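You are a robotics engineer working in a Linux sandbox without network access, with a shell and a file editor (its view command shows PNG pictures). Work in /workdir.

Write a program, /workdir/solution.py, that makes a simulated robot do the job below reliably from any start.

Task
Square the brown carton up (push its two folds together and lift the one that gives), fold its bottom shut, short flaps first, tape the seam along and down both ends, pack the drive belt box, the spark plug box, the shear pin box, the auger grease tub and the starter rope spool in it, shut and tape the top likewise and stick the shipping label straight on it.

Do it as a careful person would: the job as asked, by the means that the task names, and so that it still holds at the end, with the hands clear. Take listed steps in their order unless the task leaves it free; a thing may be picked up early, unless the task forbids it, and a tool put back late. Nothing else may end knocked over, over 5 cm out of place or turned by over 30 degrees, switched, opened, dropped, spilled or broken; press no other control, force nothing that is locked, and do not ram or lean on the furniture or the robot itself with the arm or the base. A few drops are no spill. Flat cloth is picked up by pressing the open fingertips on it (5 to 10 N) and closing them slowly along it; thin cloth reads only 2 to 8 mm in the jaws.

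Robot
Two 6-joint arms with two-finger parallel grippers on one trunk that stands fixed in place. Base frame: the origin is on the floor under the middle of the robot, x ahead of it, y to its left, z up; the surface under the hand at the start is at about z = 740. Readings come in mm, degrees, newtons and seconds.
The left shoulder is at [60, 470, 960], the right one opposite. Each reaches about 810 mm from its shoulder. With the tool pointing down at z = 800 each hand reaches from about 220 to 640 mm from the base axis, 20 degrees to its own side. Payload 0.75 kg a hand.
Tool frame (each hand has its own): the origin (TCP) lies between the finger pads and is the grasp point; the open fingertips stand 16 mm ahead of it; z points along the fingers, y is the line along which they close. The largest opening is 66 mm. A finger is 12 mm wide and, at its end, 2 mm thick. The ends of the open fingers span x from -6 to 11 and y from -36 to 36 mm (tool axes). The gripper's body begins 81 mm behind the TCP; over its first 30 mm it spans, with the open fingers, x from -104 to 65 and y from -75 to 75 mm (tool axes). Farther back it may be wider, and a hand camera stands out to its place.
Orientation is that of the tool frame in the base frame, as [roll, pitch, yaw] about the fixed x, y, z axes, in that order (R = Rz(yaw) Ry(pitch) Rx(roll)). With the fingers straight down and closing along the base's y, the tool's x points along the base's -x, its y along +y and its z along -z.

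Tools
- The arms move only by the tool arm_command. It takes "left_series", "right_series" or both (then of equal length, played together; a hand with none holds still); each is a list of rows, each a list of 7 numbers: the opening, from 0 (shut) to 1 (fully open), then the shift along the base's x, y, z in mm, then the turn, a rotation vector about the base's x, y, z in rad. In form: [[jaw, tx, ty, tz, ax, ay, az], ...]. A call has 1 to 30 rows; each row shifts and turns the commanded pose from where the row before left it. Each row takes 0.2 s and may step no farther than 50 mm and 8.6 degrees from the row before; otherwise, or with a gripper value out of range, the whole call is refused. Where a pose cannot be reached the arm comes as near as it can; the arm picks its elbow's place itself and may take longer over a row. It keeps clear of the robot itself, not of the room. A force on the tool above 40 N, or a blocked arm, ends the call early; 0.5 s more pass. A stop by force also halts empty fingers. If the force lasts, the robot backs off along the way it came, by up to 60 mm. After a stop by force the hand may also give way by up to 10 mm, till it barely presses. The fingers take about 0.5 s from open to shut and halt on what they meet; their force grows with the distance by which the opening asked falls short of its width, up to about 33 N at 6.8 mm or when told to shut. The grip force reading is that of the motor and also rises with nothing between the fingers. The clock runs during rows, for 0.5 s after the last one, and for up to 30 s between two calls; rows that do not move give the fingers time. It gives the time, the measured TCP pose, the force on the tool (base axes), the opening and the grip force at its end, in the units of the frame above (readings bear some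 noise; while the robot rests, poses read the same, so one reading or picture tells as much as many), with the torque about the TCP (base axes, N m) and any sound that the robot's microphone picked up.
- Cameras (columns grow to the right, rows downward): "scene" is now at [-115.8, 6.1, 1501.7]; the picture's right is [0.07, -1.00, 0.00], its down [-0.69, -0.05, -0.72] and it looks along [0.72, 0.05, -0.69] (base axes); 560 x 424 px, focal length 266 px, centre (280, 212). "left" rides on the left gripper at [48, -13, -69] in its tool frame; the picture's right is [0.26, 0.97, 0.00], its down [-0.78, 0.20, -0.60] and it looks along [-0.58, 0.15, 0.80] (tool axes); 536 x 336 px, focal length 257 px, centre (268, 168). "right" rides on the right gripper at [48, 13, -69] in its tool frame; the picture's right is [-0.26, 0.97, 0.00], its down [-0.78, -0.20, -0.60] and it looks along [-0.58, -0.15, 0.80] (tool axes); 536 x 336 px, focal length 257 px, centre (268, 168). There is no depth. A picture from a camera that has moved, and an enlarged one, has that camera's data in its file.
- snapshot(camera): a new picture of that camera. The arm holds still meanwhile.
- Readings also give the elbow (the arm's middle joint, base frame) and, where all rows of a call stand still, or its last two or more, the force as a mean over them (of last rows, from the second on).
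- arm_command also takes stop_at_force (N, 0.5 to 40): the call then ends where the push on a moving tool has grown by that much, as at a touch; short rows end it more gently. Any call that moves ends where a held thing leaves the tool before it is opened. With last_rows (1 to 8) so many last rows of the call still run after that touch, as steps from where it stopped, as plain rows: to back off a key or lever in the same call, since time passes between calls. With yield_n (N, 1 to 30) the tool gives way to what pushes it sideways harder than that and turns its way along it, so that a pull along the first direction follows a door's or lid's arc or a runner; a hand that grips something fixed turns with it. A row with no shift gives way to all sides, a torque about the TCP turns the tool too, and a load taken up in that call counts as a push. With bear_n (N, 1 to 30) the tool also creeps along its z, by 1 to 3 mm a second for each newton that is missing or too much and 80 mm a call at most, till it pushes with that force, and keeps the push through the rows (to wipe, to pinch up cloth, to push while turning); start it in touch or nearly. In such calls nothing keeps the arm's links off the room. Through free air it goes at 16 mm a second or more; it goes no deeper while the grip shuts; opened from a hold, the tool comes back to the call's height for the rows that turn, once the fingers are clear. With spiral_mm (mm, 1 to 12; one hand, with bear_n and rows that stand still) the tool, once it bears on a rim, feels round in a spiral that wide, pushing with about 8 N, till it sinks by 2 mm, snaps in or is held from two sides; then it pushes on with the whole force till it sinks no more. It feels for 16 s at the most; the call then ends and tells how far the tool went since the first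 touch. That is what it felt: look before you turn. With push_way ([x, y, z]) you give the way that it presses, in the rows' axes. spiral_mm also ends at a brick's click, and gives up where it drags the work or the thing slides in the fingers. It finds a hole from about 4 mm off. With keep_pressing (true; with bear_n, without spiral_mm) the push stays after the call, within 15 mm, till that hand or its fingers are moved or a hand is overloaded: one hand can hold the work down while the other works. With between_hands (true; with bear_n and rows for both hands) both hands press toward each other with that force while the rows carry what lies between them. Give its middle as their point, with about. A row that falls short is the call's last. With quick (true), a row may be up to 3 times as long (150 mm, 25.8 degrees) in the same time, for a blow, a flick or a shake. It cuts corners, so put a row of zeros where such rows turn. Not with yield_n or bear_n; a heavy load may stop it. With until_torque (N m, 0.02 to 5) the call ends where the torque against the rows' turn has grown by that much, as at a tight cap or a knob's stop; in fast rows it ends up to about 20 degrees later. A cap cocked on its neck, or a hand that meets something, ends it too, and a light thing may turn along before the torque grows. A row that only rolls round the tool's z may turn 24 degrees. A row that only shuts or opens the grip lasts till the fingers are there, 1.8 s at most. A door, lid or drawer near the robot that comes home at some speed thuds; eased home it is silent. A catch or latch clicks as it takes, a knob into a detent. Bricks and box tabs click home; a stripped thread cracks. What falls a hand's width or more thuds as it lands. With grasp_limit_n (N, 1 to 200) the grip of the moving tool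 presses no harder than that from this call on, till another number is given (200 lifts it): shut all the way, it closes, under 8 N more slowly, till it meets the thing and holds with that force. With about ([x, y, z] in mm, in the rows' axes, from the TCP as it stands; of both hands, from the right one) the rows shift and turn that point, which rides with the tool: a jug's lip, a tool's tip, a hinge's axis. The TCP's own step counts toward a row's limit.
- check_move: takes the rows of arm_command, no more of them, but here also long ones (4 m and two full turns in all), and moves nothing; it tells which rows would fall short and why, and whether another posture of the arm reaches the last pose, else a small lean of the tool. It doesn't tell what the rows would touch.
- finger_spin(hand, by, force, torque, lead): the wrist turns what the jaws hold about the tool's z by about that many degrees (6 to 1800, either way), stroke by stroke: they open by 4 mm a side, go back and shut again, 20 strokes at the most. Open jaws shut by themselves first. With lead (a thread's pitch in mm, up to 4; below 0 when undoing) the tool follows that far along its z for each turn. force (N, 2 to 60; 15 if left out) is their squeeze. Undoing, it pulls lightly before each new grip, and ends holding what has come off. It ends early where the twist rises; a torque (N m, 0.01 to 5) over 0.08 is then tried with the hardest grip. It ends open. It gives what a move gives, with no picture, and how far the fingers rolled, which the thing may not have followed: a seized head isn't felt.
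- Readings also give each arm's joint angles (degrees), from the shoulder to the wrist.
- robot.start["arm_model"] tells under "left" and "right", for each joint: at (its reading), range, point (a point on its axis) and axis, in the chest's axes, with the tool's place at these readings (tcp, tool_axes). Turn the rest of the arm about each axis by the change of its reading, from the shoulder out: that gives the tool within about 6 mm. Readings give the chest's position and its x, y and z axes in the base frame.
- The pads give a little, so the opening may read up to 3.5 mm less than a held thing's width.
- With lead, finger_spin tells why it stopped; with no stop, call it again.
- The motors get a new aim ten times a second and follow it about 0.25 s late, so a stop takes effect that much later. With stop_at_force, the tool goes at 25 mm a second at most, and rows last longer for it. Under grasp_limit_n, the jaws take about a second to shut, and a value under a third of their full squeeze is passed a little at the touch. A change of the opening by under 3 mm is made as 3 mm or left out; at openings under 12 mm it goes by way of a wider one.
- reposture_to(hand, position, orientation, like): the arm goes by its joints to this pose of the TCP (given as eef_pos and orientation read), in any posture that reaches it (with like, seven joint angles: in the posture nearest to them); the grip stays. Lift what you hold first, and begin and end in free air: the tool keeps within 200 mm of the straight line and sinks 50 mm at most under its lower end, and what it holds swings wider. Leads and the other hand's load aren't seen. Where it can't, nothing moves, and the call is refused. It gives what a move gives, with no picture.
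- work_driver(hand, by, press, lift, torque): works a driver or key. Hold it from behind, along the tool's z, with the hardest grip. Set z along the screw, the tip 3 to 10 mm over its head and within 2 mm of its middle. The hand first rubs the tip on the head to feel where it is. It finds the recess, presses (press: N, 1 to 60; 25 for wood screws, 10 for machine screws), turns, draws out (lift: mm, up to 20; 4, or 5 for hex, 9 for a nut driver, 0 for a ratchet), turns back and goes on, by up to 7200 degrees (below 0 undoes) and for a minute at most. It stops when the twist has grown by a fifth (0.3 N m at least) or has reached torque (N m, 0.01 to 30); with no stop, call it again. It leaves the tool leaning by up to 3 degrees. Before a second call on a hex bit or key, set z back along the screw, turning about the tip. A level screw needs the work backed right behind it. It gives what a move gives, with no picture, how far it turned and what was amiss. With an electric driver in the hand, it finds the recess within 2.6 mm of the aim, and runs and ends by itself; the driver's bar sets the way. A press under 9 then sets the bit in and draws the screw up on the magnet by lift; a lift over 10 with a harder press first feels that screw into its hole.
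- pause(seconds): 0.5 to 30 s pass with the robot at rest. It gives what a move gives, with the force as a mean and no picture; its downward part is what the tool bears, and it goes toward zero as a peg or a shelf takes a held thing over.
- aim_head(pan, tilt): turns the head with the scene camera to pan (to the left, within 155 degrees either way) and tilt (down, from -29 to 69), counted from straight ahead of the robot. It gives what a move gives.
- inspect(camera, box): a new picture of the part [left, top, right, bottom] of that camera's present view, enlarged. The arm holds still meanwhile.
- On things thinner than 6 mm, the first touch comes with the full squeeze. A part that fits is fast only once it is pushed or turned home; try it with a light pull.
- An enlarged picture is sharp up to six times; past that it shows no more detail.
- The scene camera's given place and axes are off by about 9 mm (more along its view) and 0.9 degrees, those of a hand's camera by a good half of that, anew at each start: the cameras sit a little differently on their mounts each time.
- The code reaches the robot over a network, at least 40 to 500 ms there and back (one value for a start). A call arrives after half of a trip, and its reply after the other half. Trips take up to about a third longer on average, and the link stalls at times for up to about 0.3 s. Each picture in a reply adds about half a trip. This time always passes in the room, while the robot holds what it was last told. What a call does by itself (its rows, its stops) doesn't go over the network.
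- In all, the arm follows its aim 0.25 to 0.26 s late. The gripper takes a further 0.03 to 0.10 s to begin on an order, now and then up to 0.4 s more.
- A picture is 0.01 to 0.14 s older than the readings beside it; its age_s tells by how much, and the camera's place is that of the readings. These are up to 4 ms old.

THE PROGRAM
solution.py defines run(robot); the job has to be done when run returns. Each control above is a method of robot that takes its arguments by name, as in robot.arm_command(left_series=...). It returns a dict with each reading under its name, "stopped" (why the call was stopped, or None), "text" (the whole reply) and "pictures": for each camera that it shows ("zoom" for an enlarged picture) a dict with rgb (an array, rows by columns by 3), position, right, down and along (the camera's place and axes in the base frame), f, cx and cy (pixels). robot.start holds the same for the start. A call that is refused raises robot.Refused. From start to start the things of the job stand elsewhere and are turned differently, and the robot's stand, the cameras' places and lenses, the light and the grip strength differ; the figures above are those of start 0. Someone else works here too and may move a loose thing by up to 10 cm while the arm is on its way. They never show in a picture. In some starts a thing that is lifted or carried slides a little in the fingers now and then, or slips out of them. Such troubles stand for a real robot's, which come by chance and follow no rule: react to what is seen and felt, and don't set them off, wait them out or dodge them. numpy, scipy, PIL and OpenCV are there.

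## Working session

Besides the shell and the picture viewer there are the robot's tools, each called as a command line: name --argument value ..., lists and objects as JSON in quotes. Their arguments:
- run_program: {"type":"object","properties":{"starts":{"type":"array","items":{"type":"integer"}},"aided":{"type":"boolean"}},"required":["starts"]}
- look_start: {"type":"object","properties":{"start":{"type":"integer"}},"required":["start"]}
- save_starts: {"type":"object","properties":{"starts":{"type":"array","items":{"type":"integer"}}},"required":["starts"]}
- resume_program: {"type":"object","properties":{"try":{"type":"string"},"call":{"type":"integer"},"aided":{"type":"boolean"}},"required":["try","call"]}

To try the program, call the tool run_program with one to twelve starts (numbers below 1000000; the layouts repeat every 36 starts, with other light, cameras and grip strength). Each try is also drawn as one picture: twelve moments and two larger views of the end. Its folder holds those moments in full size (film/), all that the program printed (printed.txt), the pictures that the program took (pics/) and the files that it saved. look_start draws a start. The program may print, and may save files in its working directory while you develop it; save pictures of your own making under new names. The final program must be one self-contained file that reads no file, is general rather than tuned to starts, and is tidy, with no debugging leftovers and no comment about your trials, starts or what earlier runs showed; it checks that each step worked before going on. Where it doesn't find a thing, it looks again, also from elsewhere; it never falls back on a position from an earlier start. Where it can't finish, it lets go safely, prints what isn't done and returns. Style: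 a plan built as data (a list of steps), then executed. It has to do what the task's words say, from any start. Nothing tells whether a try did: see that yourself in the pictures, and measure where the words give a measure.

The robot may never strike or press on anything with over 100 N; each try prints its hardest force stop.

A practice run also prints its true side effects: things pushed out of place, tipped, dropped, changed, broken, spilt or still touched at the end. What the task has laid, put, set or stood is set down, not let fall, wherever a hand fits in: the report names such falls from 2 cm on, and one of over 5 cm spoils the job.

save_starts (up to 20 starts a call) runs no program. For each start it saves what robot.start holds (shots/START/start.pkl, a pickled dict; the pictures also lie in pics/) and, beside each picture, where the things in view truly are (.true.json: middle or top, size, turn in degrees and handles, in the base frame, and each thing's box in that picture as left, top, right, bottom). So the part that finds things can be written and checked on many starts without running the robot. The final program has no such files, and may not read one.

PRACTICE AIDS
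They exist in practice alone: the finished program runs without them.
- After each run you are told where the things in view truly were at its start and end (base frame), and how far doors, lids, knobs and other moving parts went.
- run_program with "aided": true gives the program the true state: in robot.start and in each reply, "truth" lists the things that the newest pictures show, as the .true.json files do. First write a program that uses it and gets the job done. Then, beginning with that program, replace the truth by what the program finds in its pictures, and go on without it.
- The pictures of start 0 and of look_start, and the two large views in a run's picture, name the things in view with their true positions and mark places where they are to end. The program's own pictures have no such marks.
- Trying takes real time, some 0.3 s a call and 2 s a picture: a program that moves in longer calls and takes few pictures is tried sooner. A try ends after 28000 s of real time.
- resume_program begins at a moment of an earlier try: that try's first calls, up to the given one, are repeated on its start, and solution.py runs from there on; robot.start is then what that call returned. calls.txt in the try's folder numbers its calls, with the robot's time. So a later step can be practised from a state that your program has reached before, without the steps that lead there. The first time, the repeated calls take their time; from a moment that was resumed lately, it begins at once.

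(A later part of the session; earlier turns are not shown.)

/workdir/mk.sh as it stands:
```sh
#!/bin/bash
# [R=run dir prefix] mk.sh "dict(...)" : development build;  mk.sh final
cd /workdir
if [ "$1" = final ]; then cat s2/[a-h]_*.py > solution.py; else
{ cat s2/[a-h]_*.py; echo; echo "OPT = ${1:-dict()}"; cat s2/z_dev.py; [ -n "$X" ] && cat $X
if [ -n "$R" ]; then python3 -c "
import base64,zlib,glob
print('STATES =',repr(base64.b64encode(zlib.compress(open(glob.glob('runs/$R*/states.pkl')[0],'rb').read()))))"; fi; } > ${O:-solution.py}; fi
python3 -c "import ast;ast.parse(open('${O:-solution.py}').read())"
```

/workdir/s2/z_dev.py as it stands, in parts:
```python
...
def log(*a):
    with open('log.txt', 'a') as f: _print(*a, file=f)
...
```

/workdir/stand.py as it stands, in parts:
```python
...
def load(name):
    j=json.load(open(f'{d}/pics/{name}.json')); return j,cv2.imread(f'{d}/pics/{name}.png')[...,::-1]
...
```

```bash
cd /workdir; cat > lg.sh <<'E'
#!/bin/bash
# lg.sh run from to
cut -c1-215 runs/$1*/log.txt | sed -n "/$2/,/${3:-ZZZ}/p" | sed 's/ far .*\]//; s/ far .*//; s/up1.00 //; s/nan/-/g; s/\. / /g; s/  */ /g; s/expected.*//'
E
chmod +x lg.sh; ./lg.sh 082_start22 "pack the drive" "take the tape gun" | sed 's/||.*//' | grep -vE "^ #.*(355|356|357|354) -?44[3-6] 102" | head -90
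```

```text
== 19 pack the drive belt box #305 t594 real 757
 #307 |l 582 543 828 e 1 -2 3 F -10 -2 1 w66 
 #308 |l 581 546 823 e 0 0 -2 F 8 0 0 w66 
 #311 |l 581 545 785 e -1 -1 1 F 2 1 2 w66 
 #312 |l 576 545 750 e -1 0 0 F 0 -1 2 w66 
 #313 |l 576 546 749 e 0 0 -1 F -8 -2 3 w46 
 #314 |l 580 546 806 e 3 1 1 F -1 0 -3 w46 
 #316 |l 398 5 955 e 0 -2 3 F -2 3 0 w46 
 #317 |l 398 9 944 e 0 2 -8 F 5 -10 2 w46 
 #318 |l 398 6 960 e 0 -1 8 F 4 -9 1 w46 
 #319 |l 397 7 946 e -1 0 -6 F -4 7 -2 w46 
 #320 |l 399 7 954 e 1 0 2 F 1 0 -2 w46 
 #321 |l 397 6 951 e -1 -1 -1 F 4 -10 2 w46 
 #322 |l 398 8 781 e 0 2 -1 F 1 0 1 w46 
 #323 |l 398 7 766 e 0 1 -1 F -1 3 2 w46 
 #324 |l 397 8 764 e 0 0 -2 F -5 8 1 w58 
 #325 |l 399 4 955 e 1 -3 3 F -4 9 -3 w58 
 carton 345 11 843 m135 t93 fl [ -0 -19 0 -20.] 
 good drive belt box 397 7 770 -> 397 10 760 yaw 0
== 20 pack the spark plug box #329 t633 real 800
 #331 |l 378 407 823 e 0 0 0 F 1 0 2 w58 
 #334 |l 378 404 783 e -1 0 1 F 1 0 2 w58 
 #335 |l 374 420 752 e 1 0 0 F 1 -1 3 w58 
 #336 |l 374 420 751 e 0 0 0 F 2 -1 5 w25 
 #337 |l 373 418 807 e 0 -1 0 F -1 0 -4 w25 
 #338 |l 366 -55 954 e 1 -2 3 F -4 6 -2 w25 
 #339 |l 364 -51 946 e -1 2 -5 F 2 -1 2 w25 
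 #340 |l 365 -55 954 e 0 -1 3 F 1 0 -3 w25 
 #341 |l 364 -53 951 e 0 1 0 F 0 1 0 w25 
 #342 |l 364 -52 777 e 0 1 -4 F 0 -2 1 w25 
 #343 |l 367 -55 769 e 3 -1 3 F -2 6 3 w25 
 #344 |l 367 -56 768 e 1 -1 0 F -2 2 2 w36 
 #345 |l 362 -54 952 e -2 0 1 F 0 1 -4 w36 
 carton 345 11 843 m136 t93 fl [ -0 -19 0 -20.] 
 good spark plug box 363 -52 766 -> 363 -54 759 yaw 0
== 21 pack the shear pin box #348 t666 real 840
 #350 |l 432 546 825 e 0 1 1 F -5 1 2 w66 
 #353 |l 433 546 785 e -1 0 0 F 1 1 1 w66 
 #354 |l 425 543 749 e 1 -1 -1 F 1 0 1 w66 
 #355 |l 424 543 748 e -1 0 -1 F 3 0 8 w41 
 #356 |l 427 544 805 e 2 0 0 F -1 1 -4 w41 
 #357 |l 325 78 956 e 0 0 4 F -3 6 -2 w41 
 #358 |l 325 78 952 e 0 0 0 F 0 0 0 w41 
 #359 |l 324 80 778 e 0 2 -4 F 1 -1 0 w41 
 #360 |l 322 77 766 e -2 -1 -1 F 2 -2 0 w41 
 #361 |l 322 77 765 e 0 0 -1 F 1 -2 2 w53 
 #362 |l 327 77 956 e 3 -1 4 F -1 0 -3 w53 
 #363 |l 356 442 1022 e 0 -2 -2 F 5 -2 2 w53 
 carton 345 11 843 m136 t93 fl [ -0 -19 0 -20.] 
 good shear pin box 325 77 770 -> 323 80 761 yaw 0
== 22 pack the auger grease tub #365 t693 real 878
 #367 |l 307 545 825 e 0 -1 1 F 1 0 3 w66 
 #370 |l 307 547 785 e 0 1 1 F 1 0 2 w66 
 #371 |l 308 546 748 e 1 0 -1 F 1 0 2 w66 
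 #372 |l 307 546 747 e -1 0 -1 F 2 0 9 w46 
 #373 |l 308 548 804 e 1 2 0 F 0 0 -5 w46 
 #374 |l 306 -3 955 e -2 0 3 F -3 4 -2 w46 
 #375 |l 307 -1 948 e 0 1 -3 F 1 -2 2 w46 
 #376 |l 309 -3 951 e 1 0 -1 F -4 7 -3 w46 
 #377 |l 306 -2 782 e -2 0 0 F 1 -1 0 w46 
 #378 |l 309 -3 767 e 2 -1 0 F -4 5 1 w46 
 #379 |l 311 -5 767 e 1 -2 1 F -3 2 1 w59 
 #380 |l 306 -2 953 e -2 0 2 F 0 0 -4 w59 
 carton 345 11 843 m136 t93 fl [ -0 -19 0 -20.] 
 good auger grease tub 309 -1 775 -> 310 -5 764 yaw 0
== 23 pack the starter rope spool #383 t721 real 913
 #385 |l 297 376 825 e 0 1 0 F 2 0 2 w66 
 #388 |l 298 374 784 e -1 -1 0 F 2 0 1 w66 
 #389 |l 289 381 751 e 2 1 0 F 1 -1 2 w66 
 #390 |l 289 381 751 e 0 0 -1 F 3 -1 8 w43 
 #391 |l 288 379 806 e 0 -1 0 F 0 1 -4 w43 
 #392 |l 266 38 958 e -1 -1 4 F -2 3 0 w44 
 #393 |l 268 40 950 e 1 1 -3 F -5 7 -3 w44 
 #394 |l 267 39 953 e 0 0 -1 F -1 0 -3 w44 
 #395 |l 266 40 783 e -1 1 -1 F 2 -1 2 w44 
 #396 |l 269 37 771 e 1 -2 3 F -3 6 4 w44 
 #397 |l 269 38 769 e 1 1 -2 F -4 4 2 w58 
 #398 |l 266 38 955 e -1 -1 1 F 0 1 -3 w58 
 carton 344 11 843 m136 t93 fl [ -0 -19 0 -20.] 
 good starter rope spool 269 39 772 -> 266 45 762 yaw -81
== 24 fold the short top flaps down #401 t749 real 946
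 #402 |l 236 120 938 e 0 3 -3 F 1 0 1 w0 |r 457 -92 939 e 5 3 -2 F -5 -5 -1 w0 
 #403 |l 237 113 944 e 0 -4 4 F 0 0 -3 w0 |r 451 -96 941 e -1 -1 0 F 10 6 2 w0 
 #404 |l 236 116 941 e 0 0 0 F 2 -5 1 w0 
 #406 |l 291 64 798 e 3 -1 2 F -1 3 2 w0 |r 395 -40 797 e -5 3 1 F -2 3 4 w0 
 #408 |l 281 71 935 e -4 2 -1 F 0 0 -3 w0 |r 411 -50 940 e 7 -3 4 F -1 0 -4 w0 
 carton 344 11 843 m136 t93 fl [ 91 -19 - -20.] 
== 25 fold the long top flaps #410 t782 real 990
 #411 |l 447 115 928 e 1 0 0 F -8 5 -1 w0 |r 245 -94 926 e 2 -1 -1 F -1 1 1 w0 
 #413 |l 363 30 851 e 0 -1 7 F 0 -1 8 w0 |r 326 -3 856 e 2 7 12 F -1 -2 7 w0 
```

```bash
cd /workdir; cat > lk.py <<'E'
import pickle,glob,cv2,numpy as np
def looks(prefix):
    out=[]
    for d in sorted(glob.glob('/workdir/runs/'+prefix+'*')):
        try: f=open(d+'/looks.pkl','rb')
        except OSError: continue
        while True:
            try: r=pickle.load(f)
            except EOFError: break
            r['run']=d.split('/')[-1]; out.append(r)
    return out
def img(v): return cv2.imdecode(v['png'],1)
def sheet(ims,out,cols=3,scale=1,titles=None):
    h=max(i.shape[0] for i in ims); w=max(i.shape[1] for i in ims); rows=(len(ims)+cols-1)//cols
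    W=np.zeros((rows*h,cols*w,3),np.uint8)
    for k,i in enumerate(ims):
        i=np.ascontiguousarray(i.copy())
        if titles: cv2.putText(i,str(titles[k]),(3,14),0,0.5,(0,0,0),3); cv2.putText(i,str(titles[k]),(3,14),0,0.5,(255,255,0),1)
        W[k//cols*h:k//cols*h+i.shape[0],k%cols*w:k%cols*w+i.shape[1]]=i
    if scale!=1: W=cv2.resize(W,None,fx=scale,fy=scale,interpolation=cv2.INTER_AREA)
    cv2.imwrite(out,W[...,::-1])
E
python3 - <<'E'
from lk import *
L=looks('082_start22')+looks('082_start5')
S=[(r['run'][4:]+' '+r['tag'][:34],img(r['views'][-1])) for r in L if r['kind'] in('find_tape','find_label')]
sheet([s[1] for s in S],'v/a.png',4,0.85,[s[0] for s in S])
E
```

```text
(no output)
```

View /workdir/v/a.png

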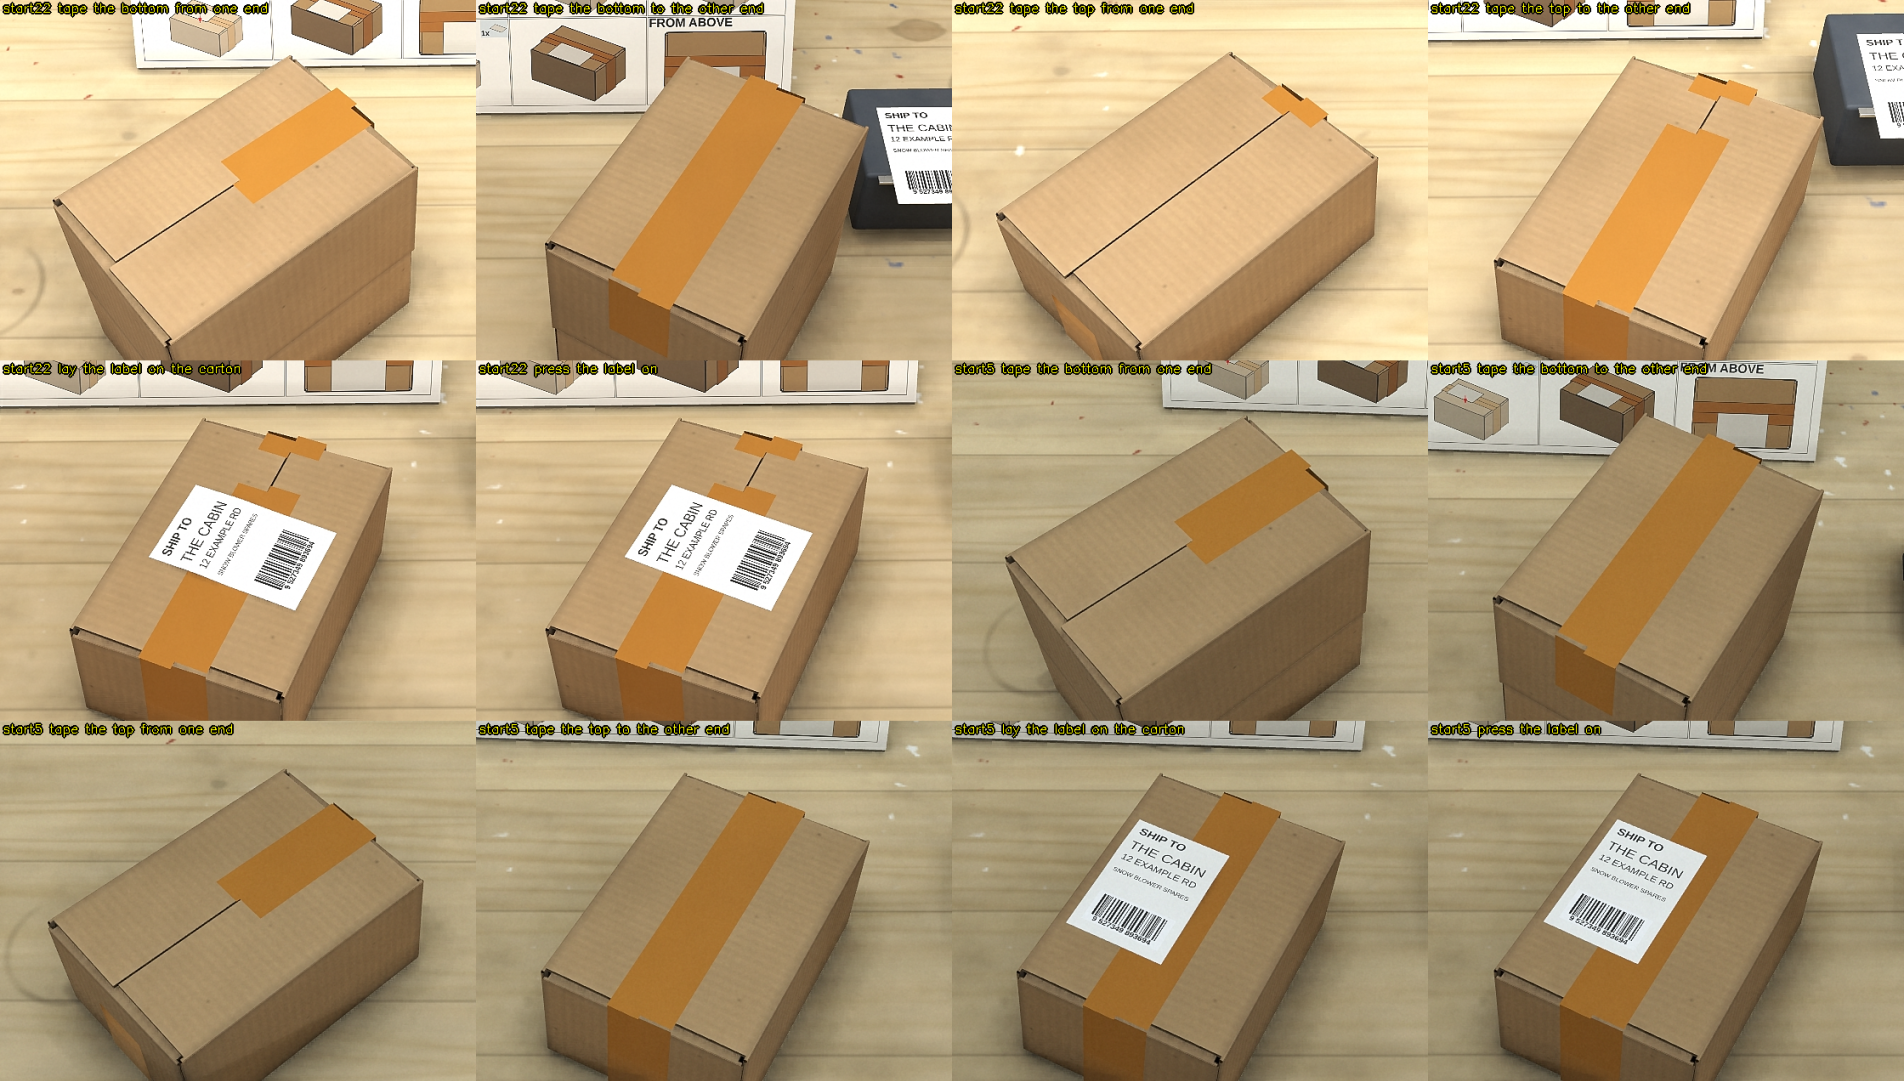

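```bash
cd /workdir; for s in 22 5; do ./lg.sh 082_start$s "tape the top from one" "slide the carton into reach to finish" | sed 's/||.*//' ; grep grip runs/082_start$s/log.txt; done; ./lg.sh 082_start5 "tape the bottom from one" "slide the carton into reach to finish" | sed 's/||.*//';  ./lg.sh 082_start12 "pack the spark" | head -24
```

```text
== 28 tape the top from one end #437 t841 real 1073
 #438 |l 319 125 926 e 0 -1 -3 F -3 4 0 w66 
 #439 |l 317 126 928 e -2 0 -1 F 3 -5 1 w66 
 #441 |l 322 124 855 e 3 -2 8 F -1 0 12 w65 
 #442 |l 321 126 847 e -1 2 -8 F 3 -7 30 w66 
 #443 |r 598 -138 964 e 1 0 0 F -9 -1 -4 w22 
 #444 |r 584 -124 889 e 0 0 -3 F -1 0 -3 w22 
 #445 |r 569 -106 894 e -5 8 2 F 13 -2 -7 w22 rip
 #446 |r 566 -102 934 e -8 11 2 F 3 -3 -8 w23 
 #447 |r 562 -101 962 e -1 2 2 F 9 3 -5 w23 
 #448 |r 532 -69 1002 e -1 3 1 F 6 4 -4 w23 
 #449 |r 527 -67 1004 e 6 -8 -1 F 11 0 2 w22 rip
 #450 |r 494 -25 1032 e 20 -15 7 F 8 -6 -1 w24 
 #451 |r 461 17 1046 e 29 -16 9 F 8 -8 5 w27 
 #452 |r 451 16 1072 e 2 1 7 F 0 0 -8 w22 snap
 #453 |r 506 -43 1072 e 1 0 -3 F -6 -4 -6 w22 
 #454 |r 356 -444 1024 e 0 0 0 F 4 1 -3 w22 
 #455 |l 315 128 922 e -3 2 -7 F 0 1 -3 w66 
 #456 |l 357 444 1024 e 1 -1 -1 F 0 0 -4 w66 
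 carton 347 99 843 m134 t92 fl [90 90 - 90.] 
== 29 slide the carton into reach to finish taping its top #458 t884 real 1174
   grip [-205.2   31.    -6.4] droop 51
   grip [-205.8   30.9   -6.2] droop 52
== 28 tape the top from one end #509 t980 real 1270
 #510 |l 316 130 922 e -1 3 -7 F -1 0 2 w66 
 #511 |l 316 127 928 e 0 -1 -1 F 4 -5 0 w66 
 #513 |l 319 122 857 e 3 -5 10 F -1 0 11 w66 
 #514 |l 318 125 849 e -1 2 -9 F 6 -7 21 w66 
 #515 |r 590 -145 966 e 0 -2 1 F -10 -2 -5 w22 
 #516 |r 578 -129 890 e 1 0 -2 F 2 0 -3 w22 
 #517 |r 564 -118 894 e -2 1 2 F 13 -3 -6 w22 rip
 #518 |r 563 -114 929 e -4 4 -3 F 4 -4 -8 w22 rip
 #519 |r 554 -107 958 e -3 1 -4 F 6 2 -7 w22 
 #520 |r 527 -74 1003 e 0 2 2 F 2 1 -6 w22 
 #521 |r 511 -60 998 e -4 3 -8 F 8 4 1 w22 rip
 #522 |r 464 -11 1019 e -4 3 -7 F 1 -1 -4 w21 rip, rip
 #523 |r 423 34 1031 e -3 2 -7 F -4 -7 -1 w21 rip, rip
 #524 |r 444 12 1069 e 0 -1 2 F 0 1 -7 w21 
 #525 |r 501 -46 1076 e 2 0 0 F -5 -4 -5 w21 snap
 #526 |r 356 -442 1024 e 0 2 -1 F 6 1 -3 w21 
 #527 |l 315 129 922 e -1 2 -7 F 0 0 -4 w66 
 #528 |l 355 443 1024 e -1 -1 0 F 2 0 -3 w66 
 carton 344 98 843 m132 t91 fl [90 90 - 90.] 
== 29 slide the carton into reach to finish taping its top #530 t1024 real 1368
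   grip [-205.4   31.5   -7.5] droop 50
   grip [-207.6   31.    -6.2] droop 54
== 12 tape the bottom from one end #236 t436 real 551
 #237 |l 312 130 996 e -2 1 -6 F -1 2 1 w66 
 #238 |l 314 126 1001 e 0 -2 -1 F 4 -4 1 w66 
 #240 |l 318 127 930 e 3 -1 11 F -2 2 13 w65 
 #241 |l 318 129 924 e 0 1 -6 F 5 -5 26 w65 
 #242 |r 581 -155 1035 e 1 -5 -1 F -8 -3 -5 w22 
 #243 |r 581 -148 1037 e 1 2 1 F -9 -4 -5 w22 
 #244 |r 565 -136 964 e -2 -1 1 F 2 0 -3 w22 
 #245 |r 555 -121 963 e -3 3 -1 F 14 -3 -5 w22 
 #246 |r 553 -116 1003 e -4 8 0 F 8 -3 -7 w22 rip
 #247 |r 547 -110 1033 e -1 4 0 F 0 0 -7 w22 
 #248 |r 519 -79 1072 e -1 2 0 F 0 1 -8 w22 
 #249 |r 504 -61 1068 e -4 6 -9 F 1 0 -2 w22 
 #250 |r 461 -10 1089 e -2 6 -8 F -6 -6 -2 w22 rip
 #251 |r 420 35 1101 e -3 5 -7 F -4 -8 -2 w22 rip, rip
 #252 |r 442 12 1134 e 2 1 -4 F -2 -2 -9 w22 
 #253 |r 492 -48 1152 e -1 3 5 F -8 -5 -10 w22 snap
 #254 |r 359 -447 1021 e 2 -3 -3 F 5 1 -2 w22 
 #255 |l 311 131 994 e -3 3 -8 F 1 0 -3 w66 
 #256 |l 359 440 1023 e 2 -4 -1 F 1 -1 -3 w66 
 carton 340 98 917 m131 t87 fl [90 90 90 90.] 
== 13 slide the carton into reach to finish taping its bottom #258 t481 real 619
== 20 pack the spark plug box #361 t657 real 833
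 #363 |l 538 454 828 e -1 1 3 F -8 1 0 w55 || 340 7 843 m134 t93 fl [ - - 0 -18.] 
 #364 |l 540 453 824 e 1 0 0 F -8 0 0 w55 
 #367 |l 539 453 784 e -1 0 -1 F 2 0 2 w55 
 #368 |l 531 453 750 e 0 0 0 F 1 -1 1 w55 || 340 7 843 m134 t93 fl [ - - 0 -18.] 
 #369 |l 531 453 749 e 0 0 -1 F 5 -1 9 w25 
 #370 |l 531 452 805 e 1 -1 0 F 0 0 -4 w25 || 340 7 843 m134 t93 fl [ - - 0 -18.] 
 #371 |l 748 198 1005 e 0 -2 -2 F 1 0 -3 w25 
PRINT Trouble as I pack the spark plug box: reposture_to was refused: it found no way there; nothing moved.
 #372 |l 702 208 1047 e 1 1 -3 F 7 -4 -2 w25 
 #373 |l 358 446 1028 e 1 2 4 F 5 -1 1 w25 || none 
 carton 340 7 843 m134 t93 fl [ -1 -19 0 -18.] 
 tilted {'name': 'spark plug box', 'centre': [356.0, 445.0, 1030.0], 'size': [86.0, 26.0, 24.0], 'yaw': 175.0, 'tilt': 20, 'foot_top_z': [1004.0, 1056.0]}
 #376 |l 361 443 1105 e -2 -1 2 F -5 1 -3 w56 thud
 #377 |l 363 445 1103 e 0 1 0 F -4 1 -1 w56 
 MOVED Good
PRINT Trouble as I pack the spark plug box: it has been moved.
Traceback (most recent call last):
 File "solution.py", line 1646, in carry_out
 step.do(job, *step.arguments)
 ~~~~~~~^^^^^^^^^^^^^^^^^^^^^^
 File "solution.py", line 1164, in pack
 self.transfer('left', good, *plan)
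 ~~~~~~~~~~~~~^^^^^^^^^^^^^^^^^^^^^
```

```bash
cd /workdir/s2 && wc -l *.py mk.sh && cat mk.sh && cat a_kin.py
```

```text
  273 a_kin.py
  268 b_rig.py
  178 c_sight.py
  147 d_things.py
   71 e_eyes.py
   11 f_find.py
  640 g_job.py
   71 h_plan.py
  203 z_dev.py
 1862 totalwc: mk.sh: No such file or directory
```

```bash
cd /workdir/s2 && cat b_rig.py
```

```text
# ---------------------------------------------------------------- moving the arms

# In degrees: what each joint gives for a newton metre on the tool, and how it sags and sticks under the arm's own weight.
COMPLIANCE = vec(0.3, 0.25, 0.22, 0.5, 0.3, 2.0)
SAG = vec(0, 0.11, 0.05, 0.3, 0.25, 0)
FRICTION, FRICTION_GROWTH = vec(0.19, 0.43, 0.22, 0.15, 0.22, 0.17), vec(0, 0.06, 0.05, 0.1, 0, 0)
HOME = vec(5, -15, 110, 0, 80, 0)
NO_FORCE = np.zeros(3)

Way = namedtuple('Way', 'score margin path postures')


def softness(hand, q, force, load):
    """Degrees that each joint is told to go beyond its place: to push with a force, against its sag and against its friction."""
    run, elbow, wrist = limbs(hand, q + 0.01 * np.eye(7, 6))
    work = np.array([run.p @ (force + load * Z), 8 * elbow[:, 2] + 17.5 * wrist[:, 2] + 5.5 * run.p[:, 2], load * run.p[:, 2]])
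    push, own, carried = np.degrees(work[:, :6] - work[:, 6:]) / 10
    return COMPLIANCE * push, SAG * own, FRICTION + FRICTION_GROWTH * np.abs(own + carried)


def joint_track(hand, postures):
    """Postures a row apart that go by the joints through the given ones."""
    track = [postures[0]]
    for a, b in zip(postures, postures[1:]):
        run = forward(hand, np.linspace(a, b, 9))
        shift, spin = np.max([run[i].gap(run[i + 1]) for i in range(8)], axis=0) * 8
        track += list(np.linspace(a, b, 2 + int(max(shift / 40, spin / 7.5, np.abs(b - a).max() / 10)))[1:])
    return np.array(track)


def spare(room):
    """The least room along a track beyond what is wanted, which is little at its ends and 25 mm on the way."""
    ramp = 2.0 * np.arange(len(room)) - 4
    return (room - np.minimum(25, np.minimum(room[0] + ramp, room[-1] + ramp[::-1]))).min()


class Arm:
    """What is known of one arm and its hand."""

    def __init__(self):
        self.offset = np.zeros(6)  # true joint angles less the readings
        self.mount = np.zeros(6)  # true place of the hand camera against the given one
        self.aim = None  # the posture that it was last sent to, while it presses on something
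        self.lag, self.strain = np.zeros(6), np.zeros(6)
        self.opening = OPENING
        self.load = 0.0
        self.held = np.zeros((0, 4))  # balls around what it holds, in the tool's axes


class Rig:
    """The two arms. Goals are true poses; joint offsets, friction and softness are made up for in the rows."""

    def __init__(self, robot):
        self.robot = robot
        self.reply = dict(robot.start)
        self.arms = {h: Arm() for h in HANDS}
        self.sounds = ''

    def call(self, name, **arguments):
        try:
            reply = getattr(self.robot, name)(**arguments)
        except self.robot.Refused as refusal:
            raise Stuck(f'{name} was refused: {refusal}') from None
        self.reply.update(reply)
        self.sounds += str(reply.get('heard') or '')
        return reply

    def read_joints(self, hand):
        """The motors' angles, refined by the finer reading of the tool's pose."""
        q = np.delete(self.reply[hand + '_joint angles'], 2)
        R = Rotation.from_euler('xyz', self.reply[hand + '_orientation'], degrees=True).as_matrix()
        finer = wrap(inverse(hand, Pose(self.reply[hand + '_eef_pos'], R), np.sign(q[4]) or 1) - q)
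        return q + finer if np.abs(finer).max() < 1 else q

    def joints(self, hand):
        return self.read_joints(hand) + self.arms[hand].offset

    def pose(self, hand):
        return forward(hand, self.joints(hand))

    def tip(self, hand):
        return self.pose(hand) @ (TIP * Z)

    def width(self, hand):
        return self.reply[hand + '_width']

    def aim(self, hand):
        return self.joints(hand) if self.arms[hand].aim is None else self.arms[hand].aim

    def goal(self, hand):
        """Where the hand is, or is meant to be while it presses."""
        return forward(hand, self.aim(hand))

    def commands(self, hand, track, push):
        """Poses to command along a track of true postures, building up a push (N) over the first rows."""
        arm = self.arms[hand]
        out = []
        for i, q in enumerate(track):
            give, sag, friction = softness(hand, q, push, arm.load)
            if i:
                change = (give - arm.strain) / max(1, min(4, len(track)) - i)
                arm.strain = arm.strain + change
                arm.lag = np.clip(arm.lag + 12 * (q - track[i - 1] + change), -friction, friction)
            out.append(q + sag + arm.strain + arm.lag)
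        run = forward(hand, np.array(out) - arm.offset)
        return [run[i] for i in range(len(out))]

    def drive(self, tracks, push):
        """Plays tracks of postures together; a stop or a row that falls short raises Stuck."""
        runs = subdivide({h: self.commands(h, t, push.get(h, NO_FORCE)) for h, t in tracks.items()}, 49, 8.5)
        rows = {h + '_series': np.c_[np.full(len(run.p) - 1, self.arms[h].opening / OPENING), np.diff(run.p, axis=0),
                                     rotvec(run.R[1:] @ run.R[:-1].transpose(0, 2, 1))].tolist() for h, run in runs.items()}
        for h, track in tracks.items():
            self.arms[h].aim = track[-1] if h in push else None
        for i in range(0, len(next(iter(rows.values()))), 30):
            reply = self.call('arm_command', **{name: series[i:i + 30] for name, series in rows.items()})
            if reply['stopped'] or 'out of reach' in reply['text']:
                for h in tracks:
                    self.arms[h].aim, self.arms[h].lag, self.arms[h].strain = None, np.zeros(6), np.zeros(6)
                raise Stuck(f'a move ended early: {reply["stopped"] or "out of reach"}')

    def move(self, paths, step=25.0, push=None, jaws=None, rest=0):
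        """Moves hands along straight lines through waypoints; push gives the force of each hand that is in touch."""
        paths, push, jaws = {h: p if isinstance(p, list) else [p] for h, p in paths.items()}, push or {}, jaws or {}
        for h in (*push, *jaws):
            paths.setdefault(h, [self.goal(h)])
        tracks = {}
        for h, run in subdivide({h: [self.goal(h)] + p for h, p in paths.items()}, step, min(6.5, step / 2)).items():
            track = follow(h, run, np.sign(self.aim(h)[4]))
            track += 360 * np.round((self.aim(h) - track[0]) / 360)
            if slack(track) < min(-5, slack(track[0]) - 1):
                raise Stuck(f'the {h} hand cannot reach {np.round(run.p[-1])}')
            tracks[h] = np.vstack([track] + [track[-1]] * rest)
        for h, opening in jaws.items():
            self.arms[h].opening = opening
        self.drive(tracks, push)

    def press(self, push, rest=3):
        self.move({}, push=push, rest=rest)

    def wait(self, seconds):
        self.call('pause', seconds=seconds)

    def grip(self, jaws):
        self.move({}, jaws=jaws, rest=3)

    def settle(self, goals, within=2.0):
        """Corrects free hands until they are within some millimetres of their goals."""
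        for _ in range(3):
            off = {h: g for h, g in goals.items() if max(self.pose(h).gap(g)) > within}
            if off:
                self.move(off)

    def balls(self, hand, track, opening=None):
        """Balls around the fingers with what they hold, and around the rest of the arm."""
        arm = self.arms[hand]
        fingers, body = arm_balls(hand, track, arm.opening if opening is None else opening)
        return np.concatenate([fingers, placed(forward(hand, np.atleast_2d(track)), arm.held)], 1), body

    def room(self, hand, track, blocks):
        """For each posture of a track, the room to the blocks and to the other arm where it is now."""
        balls = np.concatenate(self.balls(hand, track), 1)
        others = np.concatenate(self.balls(OTHER[hand], self.joints(OTHER[hand])), 1)
        return np.min([clearance(balls, blocks), clearance(balls[:, :-LINK_BALLS], [SHOULDERS[hand]]), between(balls, others)], axis=0)

    def apart(self, tracks, openings):
        """For each step of two tracks, the room between the arms."""
        steps = np.arange(max(map(len, tracks.values())))
        return between(*(np.concatenate(self.balls(h, t.take(steps, 0, mode='clip'), openings.get(h)), 1) for h, t in tracks.items()))

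    def route(self, hand, q, blocks):
        """A track through free air to a posture, over whatever is in the way; None if there is none."""
        def raised(posture, degrees):
            return posture - degrees * np.eye(6)[1]

        def drawn_in(posture, lift):
            return np.r_[raised(HOME, lift)[:3], posture[3:]]

        now, best = self.joints(hand), (-np.inf, None)
        lifts = [(8, 0), (0, 8), (8, 8), (18, 0), (0, 18), (18, 18), (30, 30)]
        detours = [[]] + [[raised(now, a), raised(q, b)] for a, b in lifts]
        detours += [[raised(now, a), drawn_in(now, a), drawn_in(q, a), raised(q, a)] for a in (0, 12, 25)]
        for detour in detours:
            track = joint_track(hand, [now, *detour, q])
            room = self.room(hand, track, [BENCH, *blocks])
            if room.min() >= min(5, room[0] - 5, room[-1] - 5) and spare(room) > best[0]:
                best = spare(room), track
            if best[0] >= 0:
                break
        return best[1]

    def travel(self, postures, blocks, openings=None):
        """Takes hands to postures by their joints: together where that is safe, else one after the other."""
        openings = {h: (openings or {}).get(h, self.arms[h].opening) for h in postures}
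        postures = {h: q for h, q in postures.items() if np.abs(self.joints(h) - q).max() > 2.5 or openings[h] != self.arms[h].opening}
        for hand in postures:
            self.arms[hand].opening = openings[hand]
        if len(postures) == 2 and all(self.joints(h)[4] * np.sign(q[4]) > 6 for h, q in postures.items()):
            tracks = {h: self.route(h, q, blocks) for h, q in postures.items()}
            if all(track is not None for track in tracks.values()) and spare(self.apart(tracks, {}) - 15) >= 0:
                return self.drive(tracks, {})
        for hand, q in postures.items():
            track = self.route(hand, q, blocks)
            if track is None:
                raise Stuck(f'the {hand} hand has no free way')
            bend = track[:, 4] * np.sign(q[4])
            if bend[0] < 6:
                before, after = np.sum(bend < -14), min(np.sum(bend < 14), len(track) - 1)
                if before > 1:
                    self.drive({hand: track[:before]}, {})
                self.reposture(hand, track[after])
                track = joint_track(hand, [self.joints(hand), *track[after:]])
            self.drive({hand: track}, {})

    def reposture(self, hand, q):
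        """Swings the wrist through its straight position, which rows cannot do."""
        arm, now = self.arms[hand], self.joints(hand)
        pose = forward(hand, q - arm.offset)
        self.call('reposture_to', hand=hand, position=pose.p.tolist(), like=np.insert(q - arm.offset, 2, 0).tolist(),
                  orientation=Rotation.from_matrix(pose.R).as_euler('xyz', degrees=True).tolist())
        arm.aim, arm.lag, arm.strain = None, FRICTION * np.sign(q - now), np.zeros(6)

    def ways(self, hand, options, blocks, touched, opening, enough, breadth=0):
        """The best ways for a hand to follow one of some paths, given as (cost, waypoints); a low score is good.

        The margin is the least of the joints' slack and the room left. The fingers may meet the bench and the touched blocks.
        """
        found = []
        for cost, path in sorted(options, key=lambda option: option[0]):
            if found and cost - enough > min(way.score for way in found) + breadth:
                break
            corners = Pose([p.p for p in path], [p.R for p in path])
            for bend in (1, -1):
                postures = inverse(hand, corners, bend)
                if slack(postures) < -2:
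                    continue
                track = follow(hand, subdivide({hand: path}, 30, 12)[hand], bend)
                read = track - self.arms[hand].offset
                margin = min(enough, slack(read) - 1, slack(track) + 2, (bend * read[:, 4]).min() - 12)
                if margin > 0:
                    fingers, body = self.balls(hand, track, opening)
                    margin = min(margin, clearance(fingers, blocks).min(), clearance(body, [BENCH, *blocks, *touched]).min(),
                                 clearance(body[:, :-LINK_BALLS], [SHOULDERS[hand]]).min())
                if margin > 0:
                    found.append(Way(cost + 0.005 * np.abs(track[0] - HOME).sum() + (bend < 0) - margin, margin, path, postures))
        return sorted(found, key=lambda way: way.score)

    def choose(self, variants, blocks, touched, openings, enough=12.0):
        """Among variants, each {hand: options}, the best {hand: way} in which the arms keep clear of each other."""
        found = []
        for variant in variants:
            ways = []
            for hand, options in variant.items():
                ways.append(self.ways(hand, options, blocks, touched, openings[hand], enough, 8 * (len(variant) - 1)) if all(ways) else [])
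            found += [(sum(way.score for way in together), dict(zip(variant, together))) for together in itertools.product(*ways)]
        best = np.inf, None
        for score, choice in sorted(found, key=lambda pair: pair[0]):
            if score - enough >= best[0]:
                break
            tracks = {hand: way.postures for hand, way in choice.items()}
            gap = min(enough, self.apart(tracks, openings).min() - 3) if len(tracks) == 2 else enough
            if gap > 0 and score - gap < best[0]:
                best = score - gap, choice
        if best[1] is None:
            raise Stuck('the hands cannot get there')
        return best[1]
```

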